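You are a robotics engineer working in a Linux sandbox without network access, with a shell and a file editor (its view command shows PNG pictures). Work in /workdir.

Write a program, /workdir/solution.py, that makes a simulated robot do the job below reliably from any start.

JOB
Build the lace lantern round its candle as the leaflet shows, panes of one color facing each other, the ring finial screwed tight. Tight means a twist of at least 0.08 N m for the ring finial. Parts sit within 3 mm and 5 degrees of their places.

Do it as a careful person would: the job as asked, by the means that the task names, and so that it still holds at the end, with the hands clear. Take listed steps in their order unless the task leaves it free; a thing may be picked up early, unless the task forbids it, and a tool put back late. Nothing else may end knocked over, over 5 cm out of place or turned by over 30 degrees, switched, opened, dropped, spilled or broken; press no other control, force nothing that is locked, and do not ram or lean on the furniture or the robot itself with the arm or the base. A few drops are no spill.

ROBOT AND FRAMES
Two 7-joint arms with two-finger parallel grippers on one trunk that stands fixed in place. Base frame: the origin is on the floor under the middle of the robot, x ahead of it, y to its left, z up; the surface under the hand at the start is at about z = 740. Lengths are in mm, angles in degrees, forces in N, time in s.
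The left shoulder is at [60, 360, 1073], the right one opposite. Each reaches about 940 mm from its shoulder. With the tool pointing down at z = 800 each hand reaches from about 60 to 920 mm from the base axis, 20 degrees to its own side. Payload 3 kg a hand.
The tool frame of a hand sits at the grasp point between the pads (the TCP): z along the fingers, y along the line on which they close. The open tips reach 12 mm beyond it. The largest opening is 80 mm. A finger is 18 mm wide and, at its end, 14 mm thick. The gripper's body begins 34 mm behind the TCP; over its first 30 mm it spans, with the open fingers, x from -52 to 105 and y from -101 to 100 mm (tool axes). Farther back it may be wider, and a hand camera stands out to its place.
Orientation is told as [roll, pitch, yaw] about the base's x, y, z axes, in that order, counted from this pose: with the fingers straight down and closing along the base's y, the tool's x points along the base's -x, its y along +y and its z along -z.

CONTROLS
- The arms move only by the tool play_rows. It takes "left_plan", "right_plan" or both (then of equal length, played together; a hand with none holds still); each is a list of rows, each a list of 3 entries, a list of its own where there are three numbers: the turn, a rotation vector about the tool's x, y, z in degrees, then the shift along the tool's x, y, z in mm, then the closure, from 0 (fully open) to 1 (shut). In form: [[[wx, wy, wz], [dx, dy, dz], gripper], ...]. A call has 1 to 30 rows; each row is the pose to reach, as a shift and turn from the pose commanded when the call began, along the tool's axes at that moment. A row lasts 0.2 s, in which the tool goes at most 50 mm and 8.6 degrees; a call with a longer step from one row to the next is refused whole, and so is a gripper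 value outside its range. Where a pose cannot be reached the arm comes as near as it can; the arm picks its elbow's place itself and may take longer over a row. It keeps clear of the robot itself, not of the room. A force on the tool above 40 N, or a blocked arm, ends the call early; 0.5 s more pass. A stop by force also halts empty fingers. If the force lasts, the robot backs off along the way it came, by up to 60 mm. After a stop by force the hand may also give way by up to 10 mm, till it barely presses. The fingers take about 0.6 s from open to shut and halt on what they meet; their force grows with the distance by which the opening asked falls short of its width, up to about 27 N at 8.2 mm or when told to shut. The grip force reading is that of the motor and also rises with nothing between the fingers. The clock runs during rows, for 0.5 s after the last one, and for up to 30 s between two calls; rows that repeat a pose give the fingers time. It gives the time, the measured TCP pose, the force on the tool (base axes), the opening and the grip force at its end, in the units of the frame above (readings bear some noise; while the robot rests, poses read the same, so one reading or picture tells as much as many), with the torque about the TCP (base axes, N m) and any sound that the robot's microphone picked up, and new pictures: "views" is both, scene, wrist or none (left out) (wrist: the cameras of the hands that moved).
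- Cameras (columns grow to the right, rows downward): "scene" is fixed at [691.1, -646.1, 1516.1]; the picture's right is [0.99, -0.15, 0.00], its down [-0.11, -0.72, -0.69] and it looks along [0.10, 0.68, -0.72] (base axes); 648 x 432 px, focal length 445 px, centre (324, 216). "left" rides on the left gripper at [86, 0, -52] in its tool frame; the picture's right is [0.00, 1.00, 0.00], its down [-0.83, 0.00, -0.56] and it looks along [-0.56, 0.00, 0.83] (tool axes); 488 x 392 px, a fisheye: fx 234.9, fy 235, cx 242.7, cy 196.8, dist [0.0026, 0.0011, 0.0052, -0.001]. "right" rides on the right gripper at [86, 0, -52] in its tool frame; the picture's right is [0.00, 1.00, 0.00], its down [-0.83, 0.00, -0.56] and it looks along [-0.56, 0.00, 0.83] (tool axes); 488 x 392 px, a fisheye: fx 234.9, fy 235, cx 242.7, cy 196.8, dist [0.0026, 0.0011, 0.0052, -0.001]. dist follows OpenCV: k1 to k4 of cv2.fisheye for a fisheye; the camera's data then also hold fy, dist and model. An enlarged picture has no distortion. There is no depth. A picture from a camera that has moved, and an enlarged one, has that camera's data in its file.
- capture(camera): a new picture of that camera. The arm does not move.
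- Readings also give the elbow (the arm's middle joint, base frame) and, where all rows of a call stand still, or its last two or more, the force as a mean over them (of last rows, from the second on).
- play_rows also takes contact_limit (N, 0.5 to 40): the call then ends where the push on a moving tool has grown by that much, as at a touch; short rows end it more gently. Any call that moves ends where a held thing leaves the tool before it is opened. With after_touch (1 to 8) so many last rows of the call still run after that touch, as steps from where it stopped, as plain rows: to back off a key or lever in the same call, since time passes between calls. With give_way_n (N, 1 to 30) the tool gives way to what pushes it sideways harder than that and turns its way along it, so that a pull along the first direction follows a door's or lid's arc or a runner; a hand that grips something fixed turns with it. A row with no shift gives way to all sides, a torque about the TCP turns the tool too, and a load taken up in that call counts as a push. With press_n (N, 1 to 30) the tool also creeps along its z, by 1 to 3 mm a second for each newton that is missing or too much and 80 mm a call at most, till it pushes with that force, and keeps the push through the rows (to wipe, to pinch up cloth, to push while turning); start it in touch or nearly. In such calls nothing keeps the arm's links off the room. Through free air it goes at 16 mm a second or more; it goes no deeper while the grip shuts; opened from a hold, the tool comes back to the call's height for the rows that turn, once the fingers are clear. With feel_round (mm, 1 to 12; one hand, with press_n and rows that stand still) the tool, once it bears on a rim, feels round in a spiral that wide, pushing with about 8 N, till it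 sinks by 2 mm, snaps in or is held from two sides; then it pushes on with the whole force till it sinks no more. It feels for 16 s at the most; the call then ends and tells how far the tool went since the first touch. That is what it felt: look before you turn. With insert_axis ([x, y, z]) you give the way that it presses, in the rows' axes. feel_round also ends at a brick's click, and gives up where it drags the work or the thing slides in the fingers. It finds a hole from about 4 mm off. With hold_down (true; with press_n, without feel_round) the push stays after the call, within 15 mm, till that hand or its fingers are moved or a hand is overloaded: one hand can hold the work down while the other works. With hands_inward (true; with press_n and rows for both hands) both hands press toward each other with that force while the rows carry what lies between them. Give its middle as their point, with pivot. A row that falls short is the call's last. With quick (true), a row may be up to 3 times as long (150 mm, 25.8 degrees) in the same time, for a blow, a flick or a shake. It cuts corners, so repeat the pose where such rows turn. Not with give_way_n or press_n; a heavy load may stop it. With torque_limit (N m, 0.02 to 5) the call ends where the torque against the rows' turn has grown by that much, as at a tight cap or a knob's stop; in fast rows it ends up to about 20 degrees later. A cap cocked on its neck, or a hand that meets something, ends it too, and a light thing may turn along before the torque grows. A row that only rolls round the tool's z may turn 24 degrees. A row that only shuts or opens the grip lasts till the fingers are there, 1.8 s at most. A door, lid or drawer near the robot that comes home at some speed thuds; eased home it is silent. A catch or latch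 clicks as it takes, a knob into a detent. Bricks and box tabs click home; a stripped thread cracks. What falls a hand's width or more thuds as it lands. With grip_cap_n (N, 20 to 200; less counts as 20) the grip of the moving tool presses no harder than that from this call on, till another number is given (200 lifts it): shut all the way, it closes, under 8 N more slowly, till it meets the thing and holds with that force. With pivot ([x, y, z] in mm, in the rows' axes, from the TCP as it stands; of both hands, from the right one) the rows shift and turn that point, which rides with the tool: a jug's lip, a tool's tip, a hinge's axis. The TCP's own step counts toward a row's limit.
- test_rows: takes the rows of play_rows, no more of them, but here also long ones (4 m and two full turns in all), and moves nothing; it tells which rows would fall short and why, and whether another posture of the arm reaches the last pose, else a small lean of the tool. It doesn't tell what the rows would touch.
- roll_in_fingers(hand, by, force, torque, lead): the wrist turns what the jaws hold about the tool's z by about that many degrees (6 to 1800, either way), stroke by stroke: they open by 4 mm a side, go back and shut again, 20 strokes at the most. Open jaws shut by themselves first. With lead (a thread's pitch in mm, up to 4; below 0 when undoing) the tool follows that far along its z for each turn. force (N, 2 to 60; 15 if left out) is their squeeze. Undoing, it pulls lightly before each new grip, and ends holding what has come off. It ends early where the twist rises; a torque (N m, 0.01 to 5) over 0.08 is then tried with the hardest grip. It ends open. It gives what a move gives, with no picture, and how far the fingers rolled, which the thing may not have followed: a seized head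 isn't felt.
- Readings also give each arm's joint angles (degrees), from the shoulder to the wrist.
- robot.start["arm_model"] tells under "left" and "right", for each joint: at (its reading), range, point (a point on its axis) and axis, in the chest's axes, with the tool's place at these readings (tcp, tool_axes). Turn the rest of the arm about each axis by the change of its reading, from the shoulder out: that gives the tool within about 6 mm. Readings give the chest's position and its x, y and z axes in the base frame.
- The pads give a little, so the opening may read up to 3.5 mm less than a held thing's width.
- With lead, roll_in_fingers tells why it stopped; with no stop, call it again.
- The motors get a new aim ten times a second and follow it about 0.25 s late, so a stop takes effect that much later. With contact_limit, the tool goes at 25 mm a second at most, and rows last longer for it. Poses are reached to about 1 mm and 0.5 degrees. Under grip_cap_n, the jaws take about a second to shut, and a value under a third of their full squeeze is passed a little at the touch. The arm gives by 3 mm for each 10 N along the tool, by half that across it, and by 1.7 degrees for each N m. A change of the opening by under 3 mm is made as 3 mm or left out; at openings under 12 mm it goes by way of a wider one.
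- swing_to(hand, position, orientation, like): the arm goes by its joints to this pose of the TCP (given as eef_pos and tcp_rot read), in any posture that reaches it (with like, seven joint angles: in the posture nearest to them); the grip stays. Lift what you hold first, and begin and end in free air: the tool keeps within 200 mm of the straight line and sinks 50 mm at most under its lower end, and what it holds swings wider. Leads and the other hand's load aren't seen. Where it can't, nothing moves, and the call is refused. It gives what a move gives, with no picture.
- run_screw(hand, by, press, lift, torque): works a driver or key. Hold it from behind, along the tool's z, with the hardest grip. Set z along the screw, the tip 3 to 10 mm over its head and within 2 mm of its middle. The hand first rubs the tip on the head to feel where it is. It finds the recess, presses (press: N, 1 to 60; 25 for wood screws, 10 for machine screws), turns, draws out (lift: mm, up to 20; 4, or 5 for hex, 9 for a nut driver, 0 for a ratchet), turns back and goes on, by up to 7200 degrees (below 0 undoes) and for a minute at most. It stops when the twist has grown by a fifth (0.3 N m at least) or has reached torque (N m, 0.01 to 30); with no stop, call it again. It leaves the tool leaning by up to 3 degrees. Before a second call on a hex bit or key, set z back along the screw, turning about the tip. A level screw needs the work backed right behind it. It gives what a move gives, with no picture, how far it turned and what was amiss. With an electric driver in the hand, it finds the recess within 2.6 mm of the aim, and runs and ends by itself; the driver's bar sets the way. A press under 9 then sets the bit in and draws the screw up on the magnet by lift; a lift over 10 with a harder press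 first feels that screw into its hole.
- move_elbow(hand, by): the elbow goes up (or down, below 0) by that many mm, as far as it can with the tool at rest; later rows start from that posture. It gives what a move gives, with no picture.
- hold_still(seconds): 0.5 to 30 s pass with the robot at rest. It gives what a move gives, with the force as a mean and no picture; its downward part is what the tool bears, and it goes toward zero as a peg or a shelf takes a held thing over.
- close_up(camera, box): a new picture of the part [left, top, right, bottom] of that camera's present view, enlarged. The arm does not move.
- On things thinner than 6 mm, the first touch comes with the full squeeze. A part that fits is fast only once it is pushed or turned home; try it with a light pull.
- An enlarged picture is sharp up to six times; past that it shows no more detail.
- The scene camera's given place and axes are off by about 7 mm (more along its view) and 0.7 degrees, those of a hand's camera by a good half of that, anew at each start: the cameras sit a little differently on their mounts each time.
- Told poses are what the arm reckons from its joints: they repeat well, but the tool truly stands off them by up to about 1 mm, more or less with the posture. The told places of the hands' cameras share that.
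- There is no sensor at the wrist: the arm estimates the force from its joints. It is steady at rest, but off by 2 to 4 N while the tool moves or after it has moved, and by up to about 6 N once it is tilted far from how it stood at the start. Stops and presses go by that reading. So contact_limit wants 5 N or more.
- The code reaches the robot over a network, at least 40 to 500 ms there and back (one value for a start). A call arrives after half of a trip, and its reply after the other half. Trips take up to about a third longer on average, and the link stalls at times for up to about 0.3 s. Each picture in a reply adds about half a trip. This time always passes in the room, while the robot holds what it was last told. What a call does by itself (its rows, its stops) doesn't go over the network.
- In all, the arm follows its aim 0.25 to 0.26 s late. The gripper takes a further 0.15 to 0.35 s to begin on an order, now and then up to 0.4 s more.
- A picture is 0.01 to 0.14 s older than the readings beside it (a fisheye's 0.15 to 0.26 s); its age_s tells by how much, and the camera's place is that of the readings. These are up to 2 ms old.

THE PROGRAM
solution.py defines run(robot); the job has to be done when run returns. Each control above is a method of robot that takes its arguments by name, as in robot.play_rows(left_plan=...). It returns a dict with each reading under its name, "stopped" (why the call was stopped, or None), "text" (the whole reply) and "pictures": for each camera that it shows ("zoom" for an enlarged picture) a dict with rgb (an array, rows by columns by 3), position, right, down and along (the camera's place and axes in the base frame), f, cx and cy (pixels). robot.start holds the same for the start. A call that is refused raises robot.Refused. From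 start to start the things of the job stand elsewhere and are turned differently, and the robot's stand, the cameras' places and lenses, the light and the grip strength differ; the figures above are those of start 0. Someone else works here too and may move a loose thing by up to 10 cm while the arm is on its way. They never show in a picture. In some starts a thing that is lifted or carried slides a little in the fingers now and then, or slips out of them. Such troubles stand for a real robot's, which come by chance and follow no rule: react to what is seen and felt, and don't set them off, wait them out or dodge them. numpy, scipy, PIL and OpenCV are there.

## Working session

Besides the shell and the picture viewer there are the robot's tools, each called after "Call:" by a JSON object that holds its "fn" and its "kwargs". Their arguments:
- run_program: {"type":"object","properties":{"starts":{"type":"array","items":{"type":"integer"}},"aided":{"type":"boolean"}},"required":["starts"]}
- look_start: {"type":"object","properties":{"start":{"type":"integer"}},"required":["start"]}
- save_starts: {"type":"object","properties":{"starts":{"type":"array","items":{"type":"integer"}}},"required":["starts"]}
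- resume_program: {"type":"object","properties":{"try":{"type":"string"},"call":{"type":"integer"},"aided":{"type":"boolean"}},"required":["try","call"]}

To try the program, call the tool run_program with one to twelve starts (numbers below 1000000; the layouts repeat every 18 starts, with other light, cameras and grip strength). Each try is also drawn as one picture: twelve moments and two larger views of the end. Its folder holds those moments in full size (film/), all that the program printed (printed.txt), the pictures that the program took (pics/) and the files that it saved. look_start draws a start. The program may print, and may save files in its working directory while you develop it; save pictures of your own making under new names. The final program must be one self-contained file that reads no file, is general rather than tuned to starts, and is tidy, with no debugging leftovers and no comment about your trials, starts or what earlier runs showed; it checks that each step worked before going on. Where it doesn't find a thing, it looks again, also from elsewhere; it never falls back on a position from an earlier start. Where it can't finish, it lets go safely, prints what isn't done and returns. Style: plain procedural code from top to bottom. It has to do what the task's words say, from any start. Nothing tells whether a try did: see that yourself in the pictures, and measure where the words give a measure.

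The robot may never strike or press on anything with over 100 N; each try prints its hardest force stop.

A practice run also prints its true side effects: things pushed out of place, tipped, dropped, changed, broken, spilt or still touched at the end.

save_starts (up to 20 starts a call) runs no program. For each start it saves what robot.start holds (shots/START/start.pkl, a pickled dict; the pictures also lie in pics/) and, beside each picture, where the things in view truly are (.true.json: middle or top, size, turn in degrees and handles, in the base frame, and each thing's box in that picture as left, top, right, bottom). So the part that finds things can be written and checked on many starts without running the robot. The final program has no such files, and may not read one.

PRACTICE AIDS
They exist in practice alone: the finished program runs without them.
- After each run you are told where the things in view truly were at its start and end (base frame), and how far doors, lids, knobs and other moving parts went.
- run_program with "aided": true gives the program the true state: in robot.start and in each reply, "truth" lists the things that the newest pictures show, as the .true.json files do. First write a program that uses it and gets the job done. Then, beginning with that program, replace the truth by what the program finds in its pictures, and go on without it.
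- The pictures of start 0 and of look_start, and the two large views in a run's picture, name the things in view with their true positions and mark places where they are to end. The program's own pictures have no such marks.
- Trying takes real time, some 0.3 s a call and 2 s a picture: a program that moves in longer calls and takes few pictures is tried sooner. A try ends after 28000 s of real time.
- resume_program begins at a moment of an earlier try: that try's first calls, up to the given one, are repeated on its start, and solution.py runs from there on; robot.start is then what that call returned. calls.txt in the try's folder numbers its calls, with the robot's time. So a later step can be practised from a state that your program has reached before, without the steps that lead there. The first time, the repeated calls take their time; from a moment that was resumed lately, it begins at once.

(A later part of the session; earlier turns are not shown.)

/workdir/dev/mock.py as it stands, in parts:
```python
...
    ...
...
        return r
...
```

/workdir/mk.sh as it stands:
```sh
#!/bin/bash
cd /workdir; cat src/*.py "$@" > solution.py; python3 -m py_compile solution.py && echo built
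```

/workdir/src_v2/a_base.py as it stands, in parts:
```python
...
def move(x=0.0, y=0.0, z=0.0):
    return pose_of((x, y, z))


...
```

Call:
{"fn": "run_program", "kwargs": {"starts": [54,55,56,57,58,59,60,61,62,63,64,70], "aided": true}}

```text
start 54: the program crashed; ended at 0 s after 0 calls; force stops 0; side effects: none; picture: runs/036_start54/film.png
truly, at the start (base frame, mm): lantern plinth middle [769.0, -31.0, 750.0], turned -68.0 degrees; candle socket middle [878.0, -217.0, 755.0], turned -27.0 degrees; votive candle middle [789.0, 136.0, 764.0], turned 160.0 degrees; grooved post middle [796.0, 253.0, 814.0], turned -89.0 degrees; grooved post middle [744.0, 252.0, 814.0], turned -89.0 degrees; grooved post middle [692.0, 251.0, 814.0], turned -89.0 degrees; grooved post middle [640.0, 250.0, 814.0], turned -89.0 degrees; pink lace pane middle [765.0, -337.0, 799.0], turned -104.0 degrees; teal lace pane middle [715.0, -325.0, 799.0], turned -104.0 degrees; teal lace pane middle [816.0, -349.0, 799.0], turned -104.0 degrees; pink lace pane middle [866.0, -362.0, 799.0], turned -104.0 degrees; crown frame middle [639.0, 104.0, 749.0], turned -74.0 degrees; lantern roof middle [686.0, -206.0, 770.0], turned -82.0 degrees; ring finial middle [607.0, -38.0, 747.0], turned -113.0 degrees; green satin spool middle [514.0, 650.0, 774.0], turned 11.0 degrees; red satin spool middle [525.0, 597.0, 774.0], turned -169.0 degrees
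truly, at the end (base frame, mm): lantern plinth middle [769.0, -31.0, 750.0], turned -68.0 degrees; candle socket middle [878.0, -217.0, 755.0], turned -27.0 degrees; votive candle middle [789.0, 136.0, 764.0], turned 160.0 degrees; grooved post middle [796.0, 253.0, 814.0], turned -89.0 degrees; grooved post middle [744.0, 252.0, 814.0], turned -89.0 degrees; grooved post middle [692.0, 251.0, 814.0], turned -89.0 degrees; grooved post middle [640.0, 250.0, 814.0], turned -89.0 degrees; pink lace pane middle [765.0, -337.0, 799.0], turned -104.0 degrees; teal lace pane middle [715.0, -325.0, 799.0], turned -104.0 degrees; teal lace pane middle [816.0, -349.0, 799.0], turned -104.0 degrees; pink lace pane middle [866.0, -362.0, 799.0], turned -104.0 degrees; crown frame middle [639.0, 104.0, 749.0], turned -74.0 degrees; lantern roof middle [686.0, -206.0, 770.0], turned -82.0 degrees; ring finial middle [607.0, -38.0, 747.0], turned -113.0 degrees; green satin spool middle [514.0, 650.0, 774.0], turned 11.0 degrees; red satin spool middle [525.0, 597.0, 774.0], turned -169.0 degrees
Traceback (most recent call last):
  File "solution.py", line 1813
    known=[corners(n,p).mean(0) for n,p in WORLD.items() if n!=name and kind(n)==kind(name)]
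IndentationError: unexpected indent

start 55: the program crashed; ended at 0 s after 0 calls; force stops 0; side effects: none; picture: runs/036_start55/film.png
truly, at the start (base frame, mm): lantern plinth middle [782.0, -78.0, 750.0], turned -79.0 degrees; candle socket middle [847.0, -219.0, 755.0], turned -72.0 degrees; votive candle middle [900.0, 195.0, 764.0], turned 59.0 degrees; grooved post middle [705.0, 131.0, 814.0], turned -111.0 degrees; grooved post middle [656.0, 149.0, 814.0], turned -111.0 degrees; grooved post middle [608.0, 168.0, 814.0], turned -111.0 degrees; grooved post middle [559.0, 187.0, 814.0], turned -111.0 degrees; pink lace pane middle [743.0, -420.0, 799.0], turned -77.0 degrees; teal lace pane middle [692.0, -431.0, 799.0], turned -77.0 degrees; teal lace pane middle [794.0, -408.0, 799.0], turned -77.0 degrees; pink lace pane middle [844.0, -396.0, 799.0], turned -77.0 degrees; crown frame middle [639.0, 34.0, 749.0], turned -74.0 degrees; lantern roof middle [692.0, -282.0, 770.0], turned -83.0 degrees; ring finial middle [812.0, 114.0, 747.0], turned -16.0 degrees; post stand middle [632.0, 159.0, 751.0], turned -21.0 degrees; purple satin spool middle [535.0, 473.0, 774.0], turned 11.0 degrees
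truly, at the end (base frame, mm): lantern plinth middle [782.0, -78.0, 750.0], turned -79.0 degrees; candle socket middle [847.0, -219.0, 755.0], turned -72.0 degrees; votive candle middle [900.0, 195.0, 764.0], turned 59.0 degrees; grooved post middle [705.0, 131.0, 814.0], turned -111.0 degrees; grooved post middle [656.0, 149.0, 814.0], turned -111.0 degrees; grooved post middle [608.0, 168.0, 814.0], turned -111.0 degrees; grooved post middle [559.0, 187.0, 814.0], turned -111.0 degrees; pink lace pane middle [743.0, -420.0, 799.0], turned -77.0 degrees; teal lace pane middle [692.0, -431.0, 799.0], turned -77.0 degrees; teal lace pane middle [794.0, -408.0, 799.0], turned -77.0 degrees; pink lace pane middle [844.0, -396.0, 799.0], turned -77.0 degrees; crown frame middle [639.0, 34.0, 749.0], turned -74.0 degrees; lantern roof middle [692.0, -282.0, 770.0], turned -83.0 degrees; ring finial middle [812.0, 114.0, 747.0], turned -16.0 degrees; post stand middle [632.0, 159.0, 751.0], turned -21.0 degrees; purple satin spool middle [535.0, 473.0, 774.0], turned 11.0 degrees
Traceback (most recent call last):
  File "solution.py", line 1813
    known=[corners(n,p).mean(0) for n,p in WORLD.items() if n!=name and kind(n)==kind(name)]
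IndentationError: unexpected indent

start 56: the program crashed; ended at 0 s after 0 calls; force stops 0; side effects: none; picture: runs/036_start56/film.png
truly, at the start (base frame, mm): lantern plinth middle [791.0, -119.0, 750.0], turned -111.0 degrees; candle socket middle [879.0, -254.0, 755.0], turned -59.0 degrees; votive candle middle [810.0, 133.0, 764.0], turned -31.0 degrees; grooved post middle [775.0, 226.0, 814.0], turned -84.0 degrees; grooved post middle [723.0, 220.0, 814.0], turned -84.0 degrees; grooved post middle [672.0, 215.0, 814.0], turned -84.0 degrees; grooved post middle [620.0, 209.0, 814.0], turned -84.0 degrees; pink lace pane middle [759.0, -415.0, 799.0], turned -85.0 degrees; teal lace pane middle [707.0, -420.0, 799.0], turned -85.0 degrees; teal lace pane middle [810.0, -410.0, 799.0], turned -85.0 degrees; pink lace pane middle [862.0, -406.0, 799.0], turned -85.0 degrees; crown frame middle [639.0, 34.0, 749.0], turned -74.0 degrees; lantern roof middle [686.0, -275.0, 770.0], turned -86.0 degrees; ring finial middle [603.0, -126.0, 747.0], turned -114.0 degrees; post stand middle [697.0, 218.0, 751.0], turned 6.0 degrees; pane stand middle [787.0, -413.0, 750.0], turned 5.0 degrees
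truly, at the end (base frame, mm): lantern plinth middle [791.0, -119.0, 750.0], turned -111.0 degrees; candle socket middle [879.0, -254.0, 755.0], turned -59.0 degrees; votive candle middle [810.0, 133.0, 764.0], turned -31.0 degrees; grooved post middle [775.0, 226.0, 814.0], turned -84.0 degrees; grooved post middle [723.0, 220.0, 814.0], turned -84.0 degrees; grooved post middle [672.0, 215.0, 814.0], turned -84.0 degrees; grooved post middle [620.0, 209.0, 814.0], turned -84.0 degrees; pink lace pane middle [759.0, -415.0, 799.0], turned -85.0 degrees; teal lace pane middle [707.0, -420.0, 799.0], turned -85.0 degrees; teal lace pane middle [810.0, -410.0, 799.0], turned -85.0 degrees; pink lace pane middle [862.0, -406.0, 799.0], turned -85.0 degrees; crown frame middle [639.0, 34.0, 749.0], turned -74.0 degrees; lantern roof middle [686.0, -275.0, 770.0], turned -86.0 degrees; ring finial middle [603.0, -126.0, 747.0], turned -114.0 degrees; post stand middle [697.0, 218.0, 751.0], turned 6.0 degrees; pane stand middle [787.0, -413.0, 750.0], turned 5.0 degrees
Traceback (most recent call last):
  File "solution.py", line 1813
    known=[corners(n,p).mean(0) for n,p in WORLD.items() if n!=name and kind(n)==kind(name)]
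IndentationError: unexpected indent

start 57: the program crashed; ended at 0 s after 0 calls; force stops 0; side effects: none; picture: runs/036_start57/film.png
truly, at the start (base frame, mm): lantern plinth middle [767.0, -117.0, 750.0], turned -47.0 degrees; candle socket middle [851.0, -227.0, 755.0], turned 78.0 degrees; votive candle middle [792.0, 133.0, 764.0], turned 34.0 degrees; grooved post middle [735.0, 186.0, 814.0], turned -65.0 degrees; grooved post middle [688.0, 164.0, 814.0], turned -65.0 degrees; grooved post middle [640.0, 142.0, 814.0], turned -65.0 degrees; grooved post middle [593.0, 120.0, 814.0], turned -65.0 degrees; pink lace pane middle [783.0, -421.0, 799.0], turned -54.0 degrees; teal lace pane middle [741.0, -451.0, 799.0], turned -54.0 degrees; teal lace pane middle [825.0, -390.0, 799.0], turned -54.0 degrees; pink lace pane middle [867.0, -359.0, 799.0], turned -54.0 degrees; crown frame middle [663.0, 42.0, 749.0], turned -43.0 degrees; lantern roof middle [693.0, -276.0, 770.0], turned -63.0 degrees; ring finial middle [610.0, -173.0, 747.0], turned -22.0 degrees; post stand middle [664.0, 153.0, 751.0], turned 25.0 degrees; pane stand middle [806.0, -404.0, 750.0], turned 36.0 degrees
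truly, at the end (base frame, mm): lantern plinth middle [767.0, -117.0, 750.0], turned -47.0 degrees; candle socket middle [851.0, -227.0, 755.0], turned 78.0 degrees; votive candle middle [792.0, 133.0, 764.0], turned 34.0 degrees; grooved post middle [735.0, 186.0, 814.0], turned -65.0 degrees; grooved post middle [688.0, 164.0, 814.0], turned -65.0 degrees; grooved post middle [640.0, 142.0, 814.0], turned -65.0 degrees; grooved post middle [593.0, 120.0, 814.0], turned -65.0 degrees; pink lace pane middle [783.0, -421.0, 799.0], turned -54.0 degrees; teal lace pane middle [741.0, -451.0, 799.0], turned -54.0 degrees; teal lace pane middle [825.0, -390.0, 799.0], turned -54.0 degrees; pink lace pane middle [867.0, -359.0, 799.0], turned -54.0 degrees; crown frame middle [663.0, 42.0, 749.0], turned -43.0 degrees; lantern roof middle [693.0, -276.0, 770.0], turned -63.0 degrees; ring finial middle [610.0, -173.0, 747.0], turned -22.0 degrees; post stand middle [664.0, 153.0, 751.0], turned 25.0 degrees; pane stand middle [806.0, -404.0, 750.0], turned 36.0 degrees
Traceback (most recent call last):
  File "solution.py", line 1813
    known=[corners(n,p).mean(0) for n,p in WORLD.items() if n!=name and kind(n)==kind(name)]
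IndentationError: unexpected indent

start 58: the program crashed; ended at 0 s after 0 calls; force stops 0; side effects: none; picture: runs/036_start58/film.png
truly, at the start (base frame, mm): lantern plinth middle [800.0, -132.0, 750.0], turned -97.0 degrees; candle socket middle [874.0, -278.0, 755.0], turned 177.0 degrees; votive candle middle [790.0, 99.0, 764.0], turned 23.0 degrees; grooved post middle [754.0, 195.0, 814.0], turned -85.0 degrees; grooved post middle [702.0, 190.0, 814.0], turned -85.0 degrees; grooved post middle [650.0, 186.0, 814.0], turned -85.0 degrees; grooved post middle [598.0, 181.0, 814.0], turned -85.0 degrees; pink lace pane middle [754.0, -419.0, 799.0], turned -82.0 degrees; teal lace pane middle [703.0, -425.0, 799.0], turned -82.0 degrees; teal lace pane middle [806.0, -412.0, 799.0], turned -82.0 degrees; pink lace pane middle [858.0, -405.0, 799.0], turned -82.0 degrees; crown frame middle [635.0, 57.0, 749.0], turned -57.0 degrees; lantern roof middle [686.0, -256.0, 770.0], turned -88.0 degrees; ring finial middle [632.0, -142.0, 747.0], turned 64.0 degrees; post stand middle [676.0, 188.0, 751.0], turned 5.0 degrees; purple satin spool middle [535.0, 473.0, 774.0], turned 11.0 degrees
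truly, at the end (base frame, mm): lantern plinth middle [800.0, -132.0, 750.0], turned -97.0 degrees; candle socket middle [874.0, -278.0, 755.0], turned 177.0 degrees; votive candle middle [790.0, 99.0, 764.0], turned 23.0 degrees; grooved post middle [754.0, 195.0, 814.0], turned -85.0 degrees; grooved post middle [702.0, 190.0, 814.0], turned -85.0 degrees; grooved post middle [650.0, 186.0, 814.0], turned -85.0 degrees; grooved post middle [598.0, 181.0, 814.0], turned -85.0 degrees; pink lace pane middle [754.0, -419.0, 799.0], turned -82.0 degrees; teal lace pane middle [703.0, -425.0, 799.0], turned -82.0 degrees; teal lace pane middle [806.0, -412.0, 799.0], turned -82.0 degrees; pink lace pane middle [858.0, -405.0, 799.0], turned -82.0 degrees; crown frame middle [635.0, 57.0, 749.0], turned -57.0 degrees; lantern roof middle [686.0, -256.0, 770.0], turned -88.0 degrees; ring finial middle [632.0, -142.0, 747.0], turned 64.0 degrees; post stand middle [676.0, 188.0, 751.0], turned 5.0 degrees; purple satin spool middle [535.0, 473.0, 774.0], turned 11.0 degrees
Traceback (most recent call last):
  File "solution.py", line 1813
    known=[corners(n,p).mean(0) for n,p in WORLD.items() if n!=name and kind(n)==kind(name)]
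IndentationError: unexpected indent

start 59: the program crashed; ended at 0 s after 0 calls; force stops 0; side effects: none; picture: runs/036_start59/film.png
truly, at the start (base frame, mm): lantern plinth middle [780.0, 19.0, 750.0], turned -44.0 degrees; candle socket middle [922.0, -137.0, 755.0], turned 11.0 degrees; votive candle middle [786.0, 236.0, 764.0], turned -64.0 degrees; grooved post middle [749.0, 353.0, 814.0], turned -84.0 degrees; grooved post middle [697.0, 348.0, 814.0], turned -84.0 degrees; grooved post middle [645.0, 342.0, 814.0], turned -84.0 degrees; grooved post middle [593.0, 337.0, 814.0], turned -84.0 degrees; pink lace pane middle [811.0, -268.0, 799.0], turned -111.0 degrees; teal lace pane middle [762.0, -249.0, 799.0], turned -111.0 degrees; teal lace pane middle [859.0, -287.0, 799.0], turned -111.0 degrees; pink lace pane middle [908.0, -305.0, 799.0], turned -111.0 degrees; crown frame middle [647.0, 168.0, 749.0], turned -96.0 degrees; lantern roof middle [701.0, -84.0, 770.0], turned -46.0 degrees; ring finial middle [611.0, -30.0, 747.0], turned -93.0 degrees; green satin spool middle [514.0, 720.0, 774.0], turned 11.0 degrees; red satin spool middle [525.0, 667.0, 774.0], turned -169.0 degrees
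truly, at the end (base frame, mm): lantern plinth middle [780.0, 19.0, 750.0], turned -44.0 degrees; candle socket middle [922.0, -137.0, 755.0], turned 11.0 degrees; votive candle middle [786.0, 236.0, 764.0], turned -64.0 degrees; grooved post middle [749.0, 353.0, 814.0], turned -84.0 degrees; grooved post middle [697.0, 348.0, 814.0], turned -84.0 degrees; grooved post middle [645.0, 342.0, 814.0], turned -84.0 degrees; grooved post middle [593.0, 337.0, 814.0], turned -84.0 degrees; pink lace pane middle [811.0, -268.0, 799.0], turned -111.0 degrees; teal lace pane middle [762.0, -249.0, 799.0], turned -111.0 degrees; teal lace pane middle [859.0, -287.0, 799.0], turned -111.0 degrees; pink lace pane middle [908.0, -305.0, 799.0], turned -111.0 degrees; crown frame middle [647.0, 168.0, 749.0], turned -96.0 degrees; lantern roof middle [701.0, -84.0, 770.0], turned -46.0 degrees; ring finial middle [611.0, -30.0, 747.0], turned -93.0 degrees; green satin spool middle [514.0, 720.0, 774.0], turned 11.0 degrees; red satin spool middle [525.0, 667.0, 774.0], turned -169.0 degrees
Traceback (most recent call last):
  File "solution.py", line 1813
    known=[corners(n,p).mean(0) for n,p in WORLD.items() if n!=name and kind(n)==kind(name)]
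IndentationError: unexpected indent

start 60: the program crashed; ended at 0 s after 0 calls; force stops 0; side effects: none; picture: runs/036_start60/film.png
truly, at the start (base frame, mm): lantern plinth middle [752.0, -44.0, 750.0], turned -67.0 degrees; candle socket middle [838.0, -146.0, 755.0], turned -66.0 degrees; votive candle middle [780.0, 257.0, 764.0], turned 169.0 degrees; grooved post middle [734.0, 190.0, 814.0], turned -102.0 degrees; grooved post middle [683.0, 201.0, 814.0], turned -102.0 degrees; grooved post middle [632.0, 211.0, 814.0], turned -102.0 degrees; grooved post middle [581.0, 222.0, 814.0], turned -102.0 degrees; pink lace pane middle [793.0, -327.0, 799.0], turned -104.0 degrees; teal lace pane middle [742.0, -314.0, 799.0], turned -104.0 degrees; teal lace pane middle [843.0, -339.0, 799.0], turned -104.0 degrees; pink lace pane middle [894.0, -351.0, 799.0], turned -104.0 degrees; crown frame middle [639.0, 104.0, 749.0], turned -74.0 degrees; lantern roof middle [672.0, -175.0, 770.0], turned -49.0 degrees; ring finial middle [794.0, 130.0, 747.0], turned -122.0 degrees; post stand middle [657.0, 206.0, 751.0], turned -12.0 degrees; purple satin spool middle [535.0, 544.0, 774.0], turned 11.0 degrees
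truly, at the end (base frame, mm): lantern plinth middle [752.0, -44.0, 750.0], turned -67.0 degrees; candle socket middle [838.0, -146.0, 755.0], turned -66.0 degrees; votive candle middle [780.0, 257.0, 764.0], turned 169.0 degrees; grooved post middle [734.0, 190.0, 814.0], turned -102.0 degrees; grooved post middle [683.0, 201.0, 814.0], turned -102.0 degrees; grooved post middle [632.0, 211.0, 814.0], turned -102.0 degrees; grooved post middle [581.0, 222.0, 814.0], turned -102.0 degrees; pink lace pane middle [793.0, -327.0, 799.0], turned -104.0 degrees; teal lace pane middle [742.0, -314.0, 799.0], turned -104.0 degrees; teal lace pane middle [843.0, -339.0, 799.0], turned -104.0 degrees; pink lace pane middle [894.0, -351.0, 799.0], turned -104.0 degrees; crown frame middle [639.0, 104.0, 749.0], turned -74.0 degrees; lantern roof middle [672.0, -175.0, 770.0], turned -49.0 degrees; ring finial middle [794.0, 130.0, 747.0], turned -122.0 degrees; post stand middle [657.0, 206.0, 751.0], turned -12.0 degrees; purple satin spool middle [535.0, 544.0, 774.0], turned 11.0 degrees
Traceback (most recent call last):
  File "solution.py", line 1813
    known=[corners(n,p).mean(0) for n,p in WORLD.items() if n!=name and kind(n)==kind(name)]
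IndentationError: unexpected indent

start 61: the program crashed; ended at 0 s after 0 calls; force stops 0; side effects: none; picture: runs/036_start61/film.png
truly, at the start (base frame, mm): lantern plinth middle [758.0, -46.0, 750.0], turned -61.0 degrees; candle socket middle [822.0, -157.0, 755.0], turned -50.0 degrees; votive candle middle [823.0, 190.0, 764.0], turned 42.0 degrees; grooved post middle [733.0, 261.0, 814.0], turned -114.0 degrees; grooved post middle [686.0, 282.0, 814.0], turned -114.0 degrees; grooved post middle [638.0, 304.0, 814.0], turned -114.0 degrees; grooved post middle [591.0, 325.0, 814.0], turned -114.0 degrees; pink lace pane middle [741.0, -350.0, 799.0], turned -79.0 degrees; teal lace pane middle [690.0, -360.0, 799.0], turned -79.0 degrees; teal lace pane middle [792.0, -340.0, 799.0], turned -79.0 degrees; pink lace pane middle [843.0, -330.0, 799.0], turned -79.0 degrees; crown frame middle [652.0, 80.0, 749.0], turned -51.0 degrees; lantern roof middle [692.0, -211.0, 770.0], turned -83.0 degrees; ring finial middle [596.0, -26.0, 747.0], turned -48.0 degrees; post stand middle [662.0, 293.0, 751.0], turned -24.0 degrees; pane stand middle [769.0, -344.0, 750.0], turned 11.0 degrees
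truly, at the end (base frame, mm): lantern plinth middle [758.0, -46.0, 750.0], turned -61.0 degrees; candle socket middle [822.0, -157.0, 755.0], turned -50.0 degrees; votive candle middle [823.0, 190.0, 764.0], turned 42.0 degrees; grooved post middle [733.0, 261.0, 814.0], turned -114.0 degrees; grooved post middle [686.0, 282.0, 814.0], turned -114.0 degrees; grooved post middle [638.0, 304.0, 814.0], turned -114.0 degrees; grooved post middle [591.0, 325.0, 814.0], turned -114.0 degrees; pink lace pane middle [741.0, -350.0, 799.0], turned -79.0 degrees; teal lace pane middle [690.0, -360.0, 799.0], turned -79.0 degrees; teal lace pane middle [792.0, -340.0, 799.0], turned -79.0 degrees; pink lace pane middle [843.0, -330.0, 799.0], turned -79.0 degrees; crown frame middle [652.0, 80.0, 749.0], turned -51.0 degrees; lantern roof middle [692.0, -211.0, 770.0], turned -83.0 degrees; ring finial middle [596.0, -26.0, 747.0], turned -48.0 degrees; post stand middle [662.0, 293.0, 751.0], turned -24.0 degrees; pane stand middle [769.0, -344.0, 750.0], turned 11.0 degrees
Traceback (most recent call last):
  File "solution.py", line 1813
    known=[corners(n,p).mean(0) for n,p in WORLD.items() if n!=name and kind(n)==kind(name)]
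IndentationError: unexpected indent

start 62: the program crashed; ended at 0 s after 0 calls; force stops 0; side effects: none; picture: runs/036_start62/film.png
truly, at the start (base frame, mm): lantern plinth middle [756.0, 1.0, 750.0], turned -102.0 degrees; candle socket middle [814.0, -153.0, 755.0], turned -50.0 degrees; votive candle middle [757.0, 220.0, 764.0], turned 76.0 degrees; grooved post middle [725.0, 343.0, 814.0], turned -71.0 degrees; grooved post middle [675.0, 327.0, 814.0], turned -71.0 degrees; grooved post middle [626.0, 310.0, 814.0], turned -71.0 degrees; grooved post middle [577.0, 293.0, 814.0], turned -71.0 degrees; pink lace pane middle [705.0, -314.0, 799.0], turned -79.0 degrees; teal lace pane middle [654.0, -324.0, 799.0], turned -79.0 degrees; teal lace pane middle [756.0, -304.0, 799.0], turned -79.0 degrees; pink lace pane middle [807.0, -294.0, 799.0], turned -79.0 degrees; crown frame middle [610.0, 148.0, 749.0], turned -85.0 degrees; lantern roof middle [627.0, -116.0, 770.0], turned 23.0 degrees; ring finial middle [581.0, -14.0, 747.0], turned -25.0 degrees; post stand middle [651.0, 318.0, 751.0], turned 19.0 degrees; purple satin spool middle [499.0, 579.0, 774.0], turned 11.0 degrees
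truly, at the end (base frame, mm): lantern plinth middle [756.0, 1.0, 750.0], turned -102.0 degrees; candle socket middle [814.0, -153.0, 755.0], turned -50.0 degrees; votive candle middle [757.0, 220.0, 764.0], turned 76.0 degrees; grooved post middle [725.0, 343.0, 814.0], turned -71.0 degrees; grooved post middle [675.0, 327.0, 814.0], turned -71.0 degrees; grooved post middle [626.0, 310.0, 814.0], turned -71.0 degrees; grooved post middle [577.0, 293.0, 814.0], turned -71.0 degrees; pink lace pane middle [705.0, -314.0, 799.0], turned -79.0 degrees; teal lace pane middle [654.0, -324.0, 799.0], turned -79.0 degrees; teal lace pane middle [756.0, -304.0, 799.0], turned -79.0 degrees; pink lace pane middle [807.0, -294.0, 799.0], turned -79.0 degrees; crown frame middle [610.0, 148.0, 749.0], turned -85.0 degrees; lantern roof middle [627.0, -116.0, 770.0], turned 23.0 degrees; ring finial middle [581.0, -14.0, 747.0], turned -25.0 degrees; post stand middle [651.0, 318.0, 751.0], turned 19.0 degrees; purple satin spool middle [499.0, 579.0, 774.0], turned 11.0 degrees
Traceback (most recent call last):
  File "solution.py", line 1813
    known=[corners(n,p).mean(0) for n,p in WORLD.items() if n!=name and kind(n)==kind(name)]
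IndentationError: unexpected indent

start 63: the program crashed; ended at 0 s after 0 calls; force stops 0; side effects: none; picture: runs/036_start63/film.png
truly, at the start (base frame, mm): lantern plinth middle [769.0, -80.0, 750.0], turned -73.0 degrees; candle socket middle [882.0, -280.0, 755.0], turned 131.0 degrees; votive candle middle [862.0, 236.0, 764.0], turned 6.0 degrees; grooved post middle [739.0, 267.0, 814.0], turned -40.0 degrees; grooved post middle [705.0, 227.0, 814.0], turned -40.0 degrees; grooved post middle [671.0, 188.0, 814.0], turned -40.0 degrees; grooved post middle [637.0, 148.0, 814.0], turned -40.0 degrees; pink lace pane middle [741.0, -420.0, 799.0], turned -79.0 degrees; teal lace pane middle [690.0, -430.0, 799.0], turned -79.0 degrees; teal lace pane middle [792.0, -410.0, 799.0], turned -79.0 degrees; pink lace pane middle [843.0, -400.0, 799.0], turned -79.0 degrees; crown frame middle [657.0, 51.0, 749.0], turned -65.0 degrees; lantern roof middle [685.0, -259.0, 770.0], turned -75.0 degrees; ring finial middle [603.0, -65.0, 747.0], turned 158.0 degrees; green satin spool middle [514.0, 579.0, 774.0], turned 11.0 degrees; red satin spool middle [525.0, 526.0, 774.0], turned -169.0 degrees
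truly, at the end (base frame, mm): lantern plinth middle [769.0, -80.0, 750.0], turned -73.0 degrees; candle socket middle [882.0, -280.0, 755.0], turned 131.0 degrees; votive candle middle [862.0, 236.0, 764.0], turned 6.0 degrees; grooved post middle [739.0, 267.0, 814.0], turned -40.0 degrees; grooved post middle [705.0, 227.0, 814.0], turned -40.0 degrees; grooved post middle [671.0, 188.0, 814.0], turned -40.0 degrees; grooved post middle [637.0, 148.0, 814.0], turned -40.0 degrees; pink lace pane middle [741.0, -420.0, 799.0], turned -79.0 degrees; teal lace pane middle [690.0, -430.0, 799.0], turned -79.0 degrees; teal lace pane middle [792.0, -410.0, 799.0], turned -79.0 degrees; pink lace pane middle [843.0, -400.0, 799.0], turned -79.0 degrees; crown frame middle [657.0, 51.0, 749.0], turned -65.0 degrees; lantern roof middle [685.0, -259.0, 770.0], turned -75.0 degrees; ring finial middle [603.0, -65.0, 747.0], turned 158.0 degrees; green satin spool middle [514.0, 579.0, 774.0], turned 11.0 degrees; red satin spool middle [525.0, 526.0, 774.0], turned -169.0 degrees
Traceback (most recent call last):
  File "solution.py", line 1813
    known=[corners(n,p).mean(0) for n,p in WORLD.items() if n!=name and kind(n)==kind(name)]
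IndentationError: unexpected indent

start 64: the program crashed; ended at 0 s after 0 calls; force stops 0; side effects: none; picture: runs/036_start64/film.png
truly, at the start (base frame, mm): lantern plinth middle [789.0, -11.0, 750.0], turned -99.0 degrees; candle socket middle [863.0, -146.0, 755.0], turned 95.0 degrees; votive candle middle [828.0, 213.0, 764.0], turned -126.0 degrees; grooved post middle [722.0, 307.0, 814.0], turned -62.0 degrees; grooved post middle [676.0, 282.0, 814.0], turned -62.0 degrees; grooved post middle [630.0, 258.0, 814.0], turned -62.0 degrees; grooved post middle [584.0, 234.0, 814.0], turned -62.0 degrees; pink lace pane middle [787.0, -324.0, 799.0], turned -94.0 degrees; teal lace pane middle [735.0, -320.0, 799.0], turned -94.0 degrees; teal lace pane middle [839.0, -328.0, 799.0], turned -94.0 degrees; pink lace pane middle [890.0, -331.0, 799.0], turned -94.0 degrees; crown frame middle [672.0, 120.0, 749.0], turned -72.0 degrees; lantern roof middle [713.0, -175.0, 770.0], turned -96.0 degrees; ring finial middle [607.0, -68.0, 747.0], turned -96.0 degrees; post stand middle [653.0, 270.0, 751.0], turned 28.0 degrees; leaf pair middle [737.0, -656.0, 745.0], turned -84.0 degrees
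truly, at the end (base frame, mm): lantern plinth middle [789.0, -11.0, 750.0], turned -99.0 degrees; candle socket middle [863.0, -146.0, 755.0], turned 95.0 degrees; votive candle middle [828.0, 213.0, 764.0], turned -126.0 degrees; grooved post middle [722.0, 307.0, 814.0], turned -62.0 degrees; grooved post middle [676.0, 282.0, 814.0], turned -62.0 degrees; grooved post middle [630.0, 258.0, 814.0], turned -62.0 degrees; grooved post middle [584.0, 234.0, 814.0], turned -62.0 degrees; pink lace pane middle [787.0, -324.0, 799.0], turned -94.0 degrees; teal lace pane middle [735.0, -320.0, 799.0], turned -94.0 degrees; teal lace pane middle [839.0, -328.0, 799.0], turned -94.0 degrees; pink lace pane middle [890.0, -331.0, 799.0], turned -94.0 degrees; crown frame middle [672.0, 120.0, 749.0], turned -72.0 degrees; lantern roof middle [713.0, -175.0, 770.0], turned -96.0 degrees; ring finial middle [607.0, -68.0, 747.0], turned -96.0 degrees; post stand middle [653.0, 270.0, 751.0], turned 28.0 degrees; leaf pair middle [737.0, -656.0, 745.0], turned -84.0 degrees
Traceback (most recent call last):
  File "solution.py", line 1813
    known=[corners(n,p).mean(0) for n,p in WORLD.items() if n!=name and kind(n)==kind(name)]
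IndentationError: unexpected indent

start 70: the program crashed; ended at 0 s after 0 calls; force stops 0; side effects: none; picture: runs/036_start70/film.png
truly, at the start (base frame, mm): lantern plinth middle [730.0, 21.0, 750.0], turned -48.0 degrees; candle socket middle [844.0, -195.0, 755.0], turned -5.0 degrees; votive candle middle [735.0, 335.0, 764.0], turned -154.0 degrees; grooved post middle [701.0, 259.0, 814.0], turned -73.0 degrees; grooved post middle [652.0, 244.0, 814.0], turned -73.0 degrees; grooved post middle [602.0, 228.0, 814.0], turned -73.0 degrees; grooved post middle [553.0, 212.0, 814.0], turned -73.0 degrees; pink lace pane middle [705.0, -314.0, 799.0], turned -79.0 degrees; teal lace pane middle [654.0, -324.0, 799.0], turned -79.0 degrees; teal lace pane middle [756.0, -304.0, 799.0], turned -79.0 degrees; pink lace pane middle [807.0, -294.0, 799.0], turned -79.0 degrees; crown frame middle [601.0, 132.0, 749.0], turned -77.0 degrees; lantern roof middle [656.0, -176.0, 770.0], turned -83.0 degrees; ring finial middle [573.0, -59.0, 747.0], turned 126.0 degrees; post stand middle [627.0, 236.0, 751.0], turned 17.0 degrees; pane stand middle [733.0, -309.0, 750.0], turned 11.0 degrees
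truly, at the end (base frame, mm): lantern plinth middle [730.0, 21.0, 750.0], turned -48.0 degrees; candle socket middle [844.0, -195.0, 755.0], turned -5.0 degrees; votive candle middle [735.0, 335.0, 764.0], turned -154.0 degrees; grooved post middle [701.0, 259.0, 814.0], turned -73.0 degrees; grooved post middle [652.0, 244.0, 814.0], turned -73.0 degrees; grooved post middle [602.0, 228.0, 814.0], turned -73.0 degrees; grooved post middle [553.0, 212.0, 814.0], turned -73.0 degrees; pink lace pane middle [705.0, -314.0, 799.0], turned -79.0 degrees; teal lace pane middle [654.0, -324.0, 799.0], turned -79.0 degrees; teal lace pane middle [756.0, -304.0, 799.0], turned -79.0 degrees; pink lace pane middle [807.0, -294.0, 799.0], turned -79.0 degrees; crown frame middle [601.0, 132.0, 749.0], turned -77.0 degrees; lantern roof middle [656.0, -176.0, 770.0], turned -83.0 degrees; ring finial middle [573.0, -59.0, 747.0], turned 126.0 degrees; post stand middle [627.0, 236.0, 751.0], turned 17.0 degrees; pane stand middle [733.0, -309.0, 750.0], turned 11.0 degrees
Traceback (most recent call last):
  File "solution.py", line 1813
    known=[corners(n,p).mean(0) for n,p in WORLD.items() if n!=name and kind(n)==kind(name)]
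IndentationError: unexpected indent
```

```bash
cd /workdir; rm -rf runs/036_*; sed -i 's/^             known=/            known=/' dev/x1.py; ./mk.sh dev/dbg.py dev/x1.py; cat dev/mock.py | head -60
```

```text
built
# control-flow smoke test of solution.py with a kinematic robot and stubbed vision
import sys,os,pickle,glob,time,random
import numpy as np
os.makedirs('/tmp/mock',exist_ok=True); os.chdir('/tmp/mock')
lay={}; exec(open('/workdir/dev/off.py').read(),lay); exec(open('/workdir/dev/lay2.py').read(),lay)
G={'__name__':'sol'}; exec(compile(open('/workdir/solution.py').read(),'solution.py','exec'),G)
g=type('g',(),{'__getattr__':lambda s,k:G[k]})()
start=pickle.load(open(glob.glob('/workdir/shots/0/start.pkl')[0],'rb'))
P=float(os.environ.get('P',0.0))
class Robot:
    class Refused(Exception): pass
    def __init__(s):
        s.start=start; s.T={h:g.camera_pose(start['pictures'][h])@g.inv(g.MOUNT) for h in g.HANDS}; s.w={h:80. for h in g.HANDS}; s.n=0; s.lost=set()
    def reply(s,stopped=None):
        r={'stopped':stopped,'text':'','t':s.n,'pictures':{}}; s.n+=1
        for h in g.HANDS:
            r[h+'_eef_pos']=(s.T[h][:3,3]-g.BIAS[h]).tolist(); r[h+'_tcp_rot']=g.Rotation.from_matrix((s.T[h]@g.inv(g.DOWN))[:3,:3]).as_euler('xyz',degrees=True).tolist()
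            r[h+'_gripper_width']=s.w[h]; r[h+'_contact_force']=[0,0,0]
        return r
    def play_rows(s,left_plan=None,right_plan=None,**o):
        stopped=None
        for h,p in (('left',left_plan),('right',right_plan)):
            if not p: continue
            assert len(p)<=30; prev=np.eye(4)
            for w,d,c in p:
                q=g.pose_of(d,w); st=g.inv(prev)@q; a=g.turn_of(st); prev=q
                if np.linalg.norm(st[:3,3])>50 or (np.linalg.norm(a)>8.6 and not (np.linalg.norm(a[:2])<.5 and abs(a[2])<24)) or not 0<=c<=1: print('REFUSED',a,st[:3,3]); raise s.Refused('step')
            if random.random()<P/10: prev=g.pose_of(*p[len(p)//2][1::-1]); stopped='force'
            if 'feel_round' in o: prev=g.pose_of(np.array(o['insert_axis'])*12)
            elif 'contact_limit' in o and random.random()<P*3: prev=g.pose_of(*p[len(p)//3][1::-1]); stopped='touch'
            s.T[h]=s.T[h]@prev
            if c<1: s.w[h]=80*(1-c); s.lost.discard(h)
            else:
                if random.random()<P/2 and h not in s.lost: s.lost.add(h); stopped='the held thing left the tool'
                s.w[h]=0. if h in s.lost else g.GRIPPED[h]-.5
        return s.reply(stopped)
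    def close_up(s,camera,box):
        assert np.isfinite(box).all() and box[2]>box[0] and box[3]>box[1]
        r=s.reply(); c=s.T[camera]@g.MOUNT
        r['pictures']['zoom']=dict(rgb=np.zeros((40,40,3),'u1'),f=300,cx=20,cy=20,position=c[:3,3],right=c[:3,0],down=c[:3,1],along=c[:3,2]); return r
def luck(): return 0.1 if random.random()<P/2 else 0.9
def fit(views,solid,pose,*a,**k): return pose,luck()
def best_fit(views,solid,pose,*a):
    if sys._getframe(1).f_code.co_name=='see_turned' or sys._getframe(2).f_code.co_name=='see_turned':
        if g.WORLD['finial'][2,3]<931.5: pose=pose@g.spin(z=-15)
    return pose,luck()
def survey():
    lay['world'](S); G['WORLD'].update(lay['WORLD']); G['MAT'].update(lay['MAT']); G['MODELS']['leaflet']=lay['MODELS'].get('leaflet')
    for h in g.HANDS: g.stand_by(OTHER[h]) if 0 else None; g.level(h); g.stand_by(h)
G.update(fit=fit,best_fit=best_fit,likeness=lambda *a:1.0,candidates=lambda v,n,w:[],survey=survey,calibrate=lambda *a:True)
for S in map(int,sys.argv[1:]):
    random.seed(S+int(os.environ.get('SEED',0))); t=time.time(); r=Robot(); print('== layout',S); G['run'](r); print(r.n,'calls',round(time.time()-t),'s')
```

```bash
cd /workdir; python3 - <<'E'
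s=open('dev/mock.py').read()
s=s.replace("""r[h+'_contact_force']=[0,0,0]
""","""r[h+'_contact_force']=[0,0,0]; r[h+'_joint angles']=[130 if random.random()<P/3 else 0]*7
        r['truth']=[dict(name=n,centre=[700,0,750],tilt=90,yaw=0) for n in ('grooved','teal lace','pink lace','votive','socket','finial','roof','plinth')]
""")
s=s.replace("""    def close_up(""","""    def capture(s,camera): return s.reply()
    def swing_to(s,hand,position,orientation,like): s.T[hand]=g.move(*position)@g.DOWN; return s.reply()
    def close_up(""")
open('dev/mock.py','w').write(s)
E
python3 dev/mock.py 0 | tail
```

```text
== layout 0
post 2 from [744. 252. 814.] up 31 [700, 0, 750] 90 0
pink 0 from [ 765. -337.  799.] up 66 [700, 0, 750] 90 0
candle from [789. 136. 771.] up 68 [700, 0, 750] 90 0
109 calls 1 s
```

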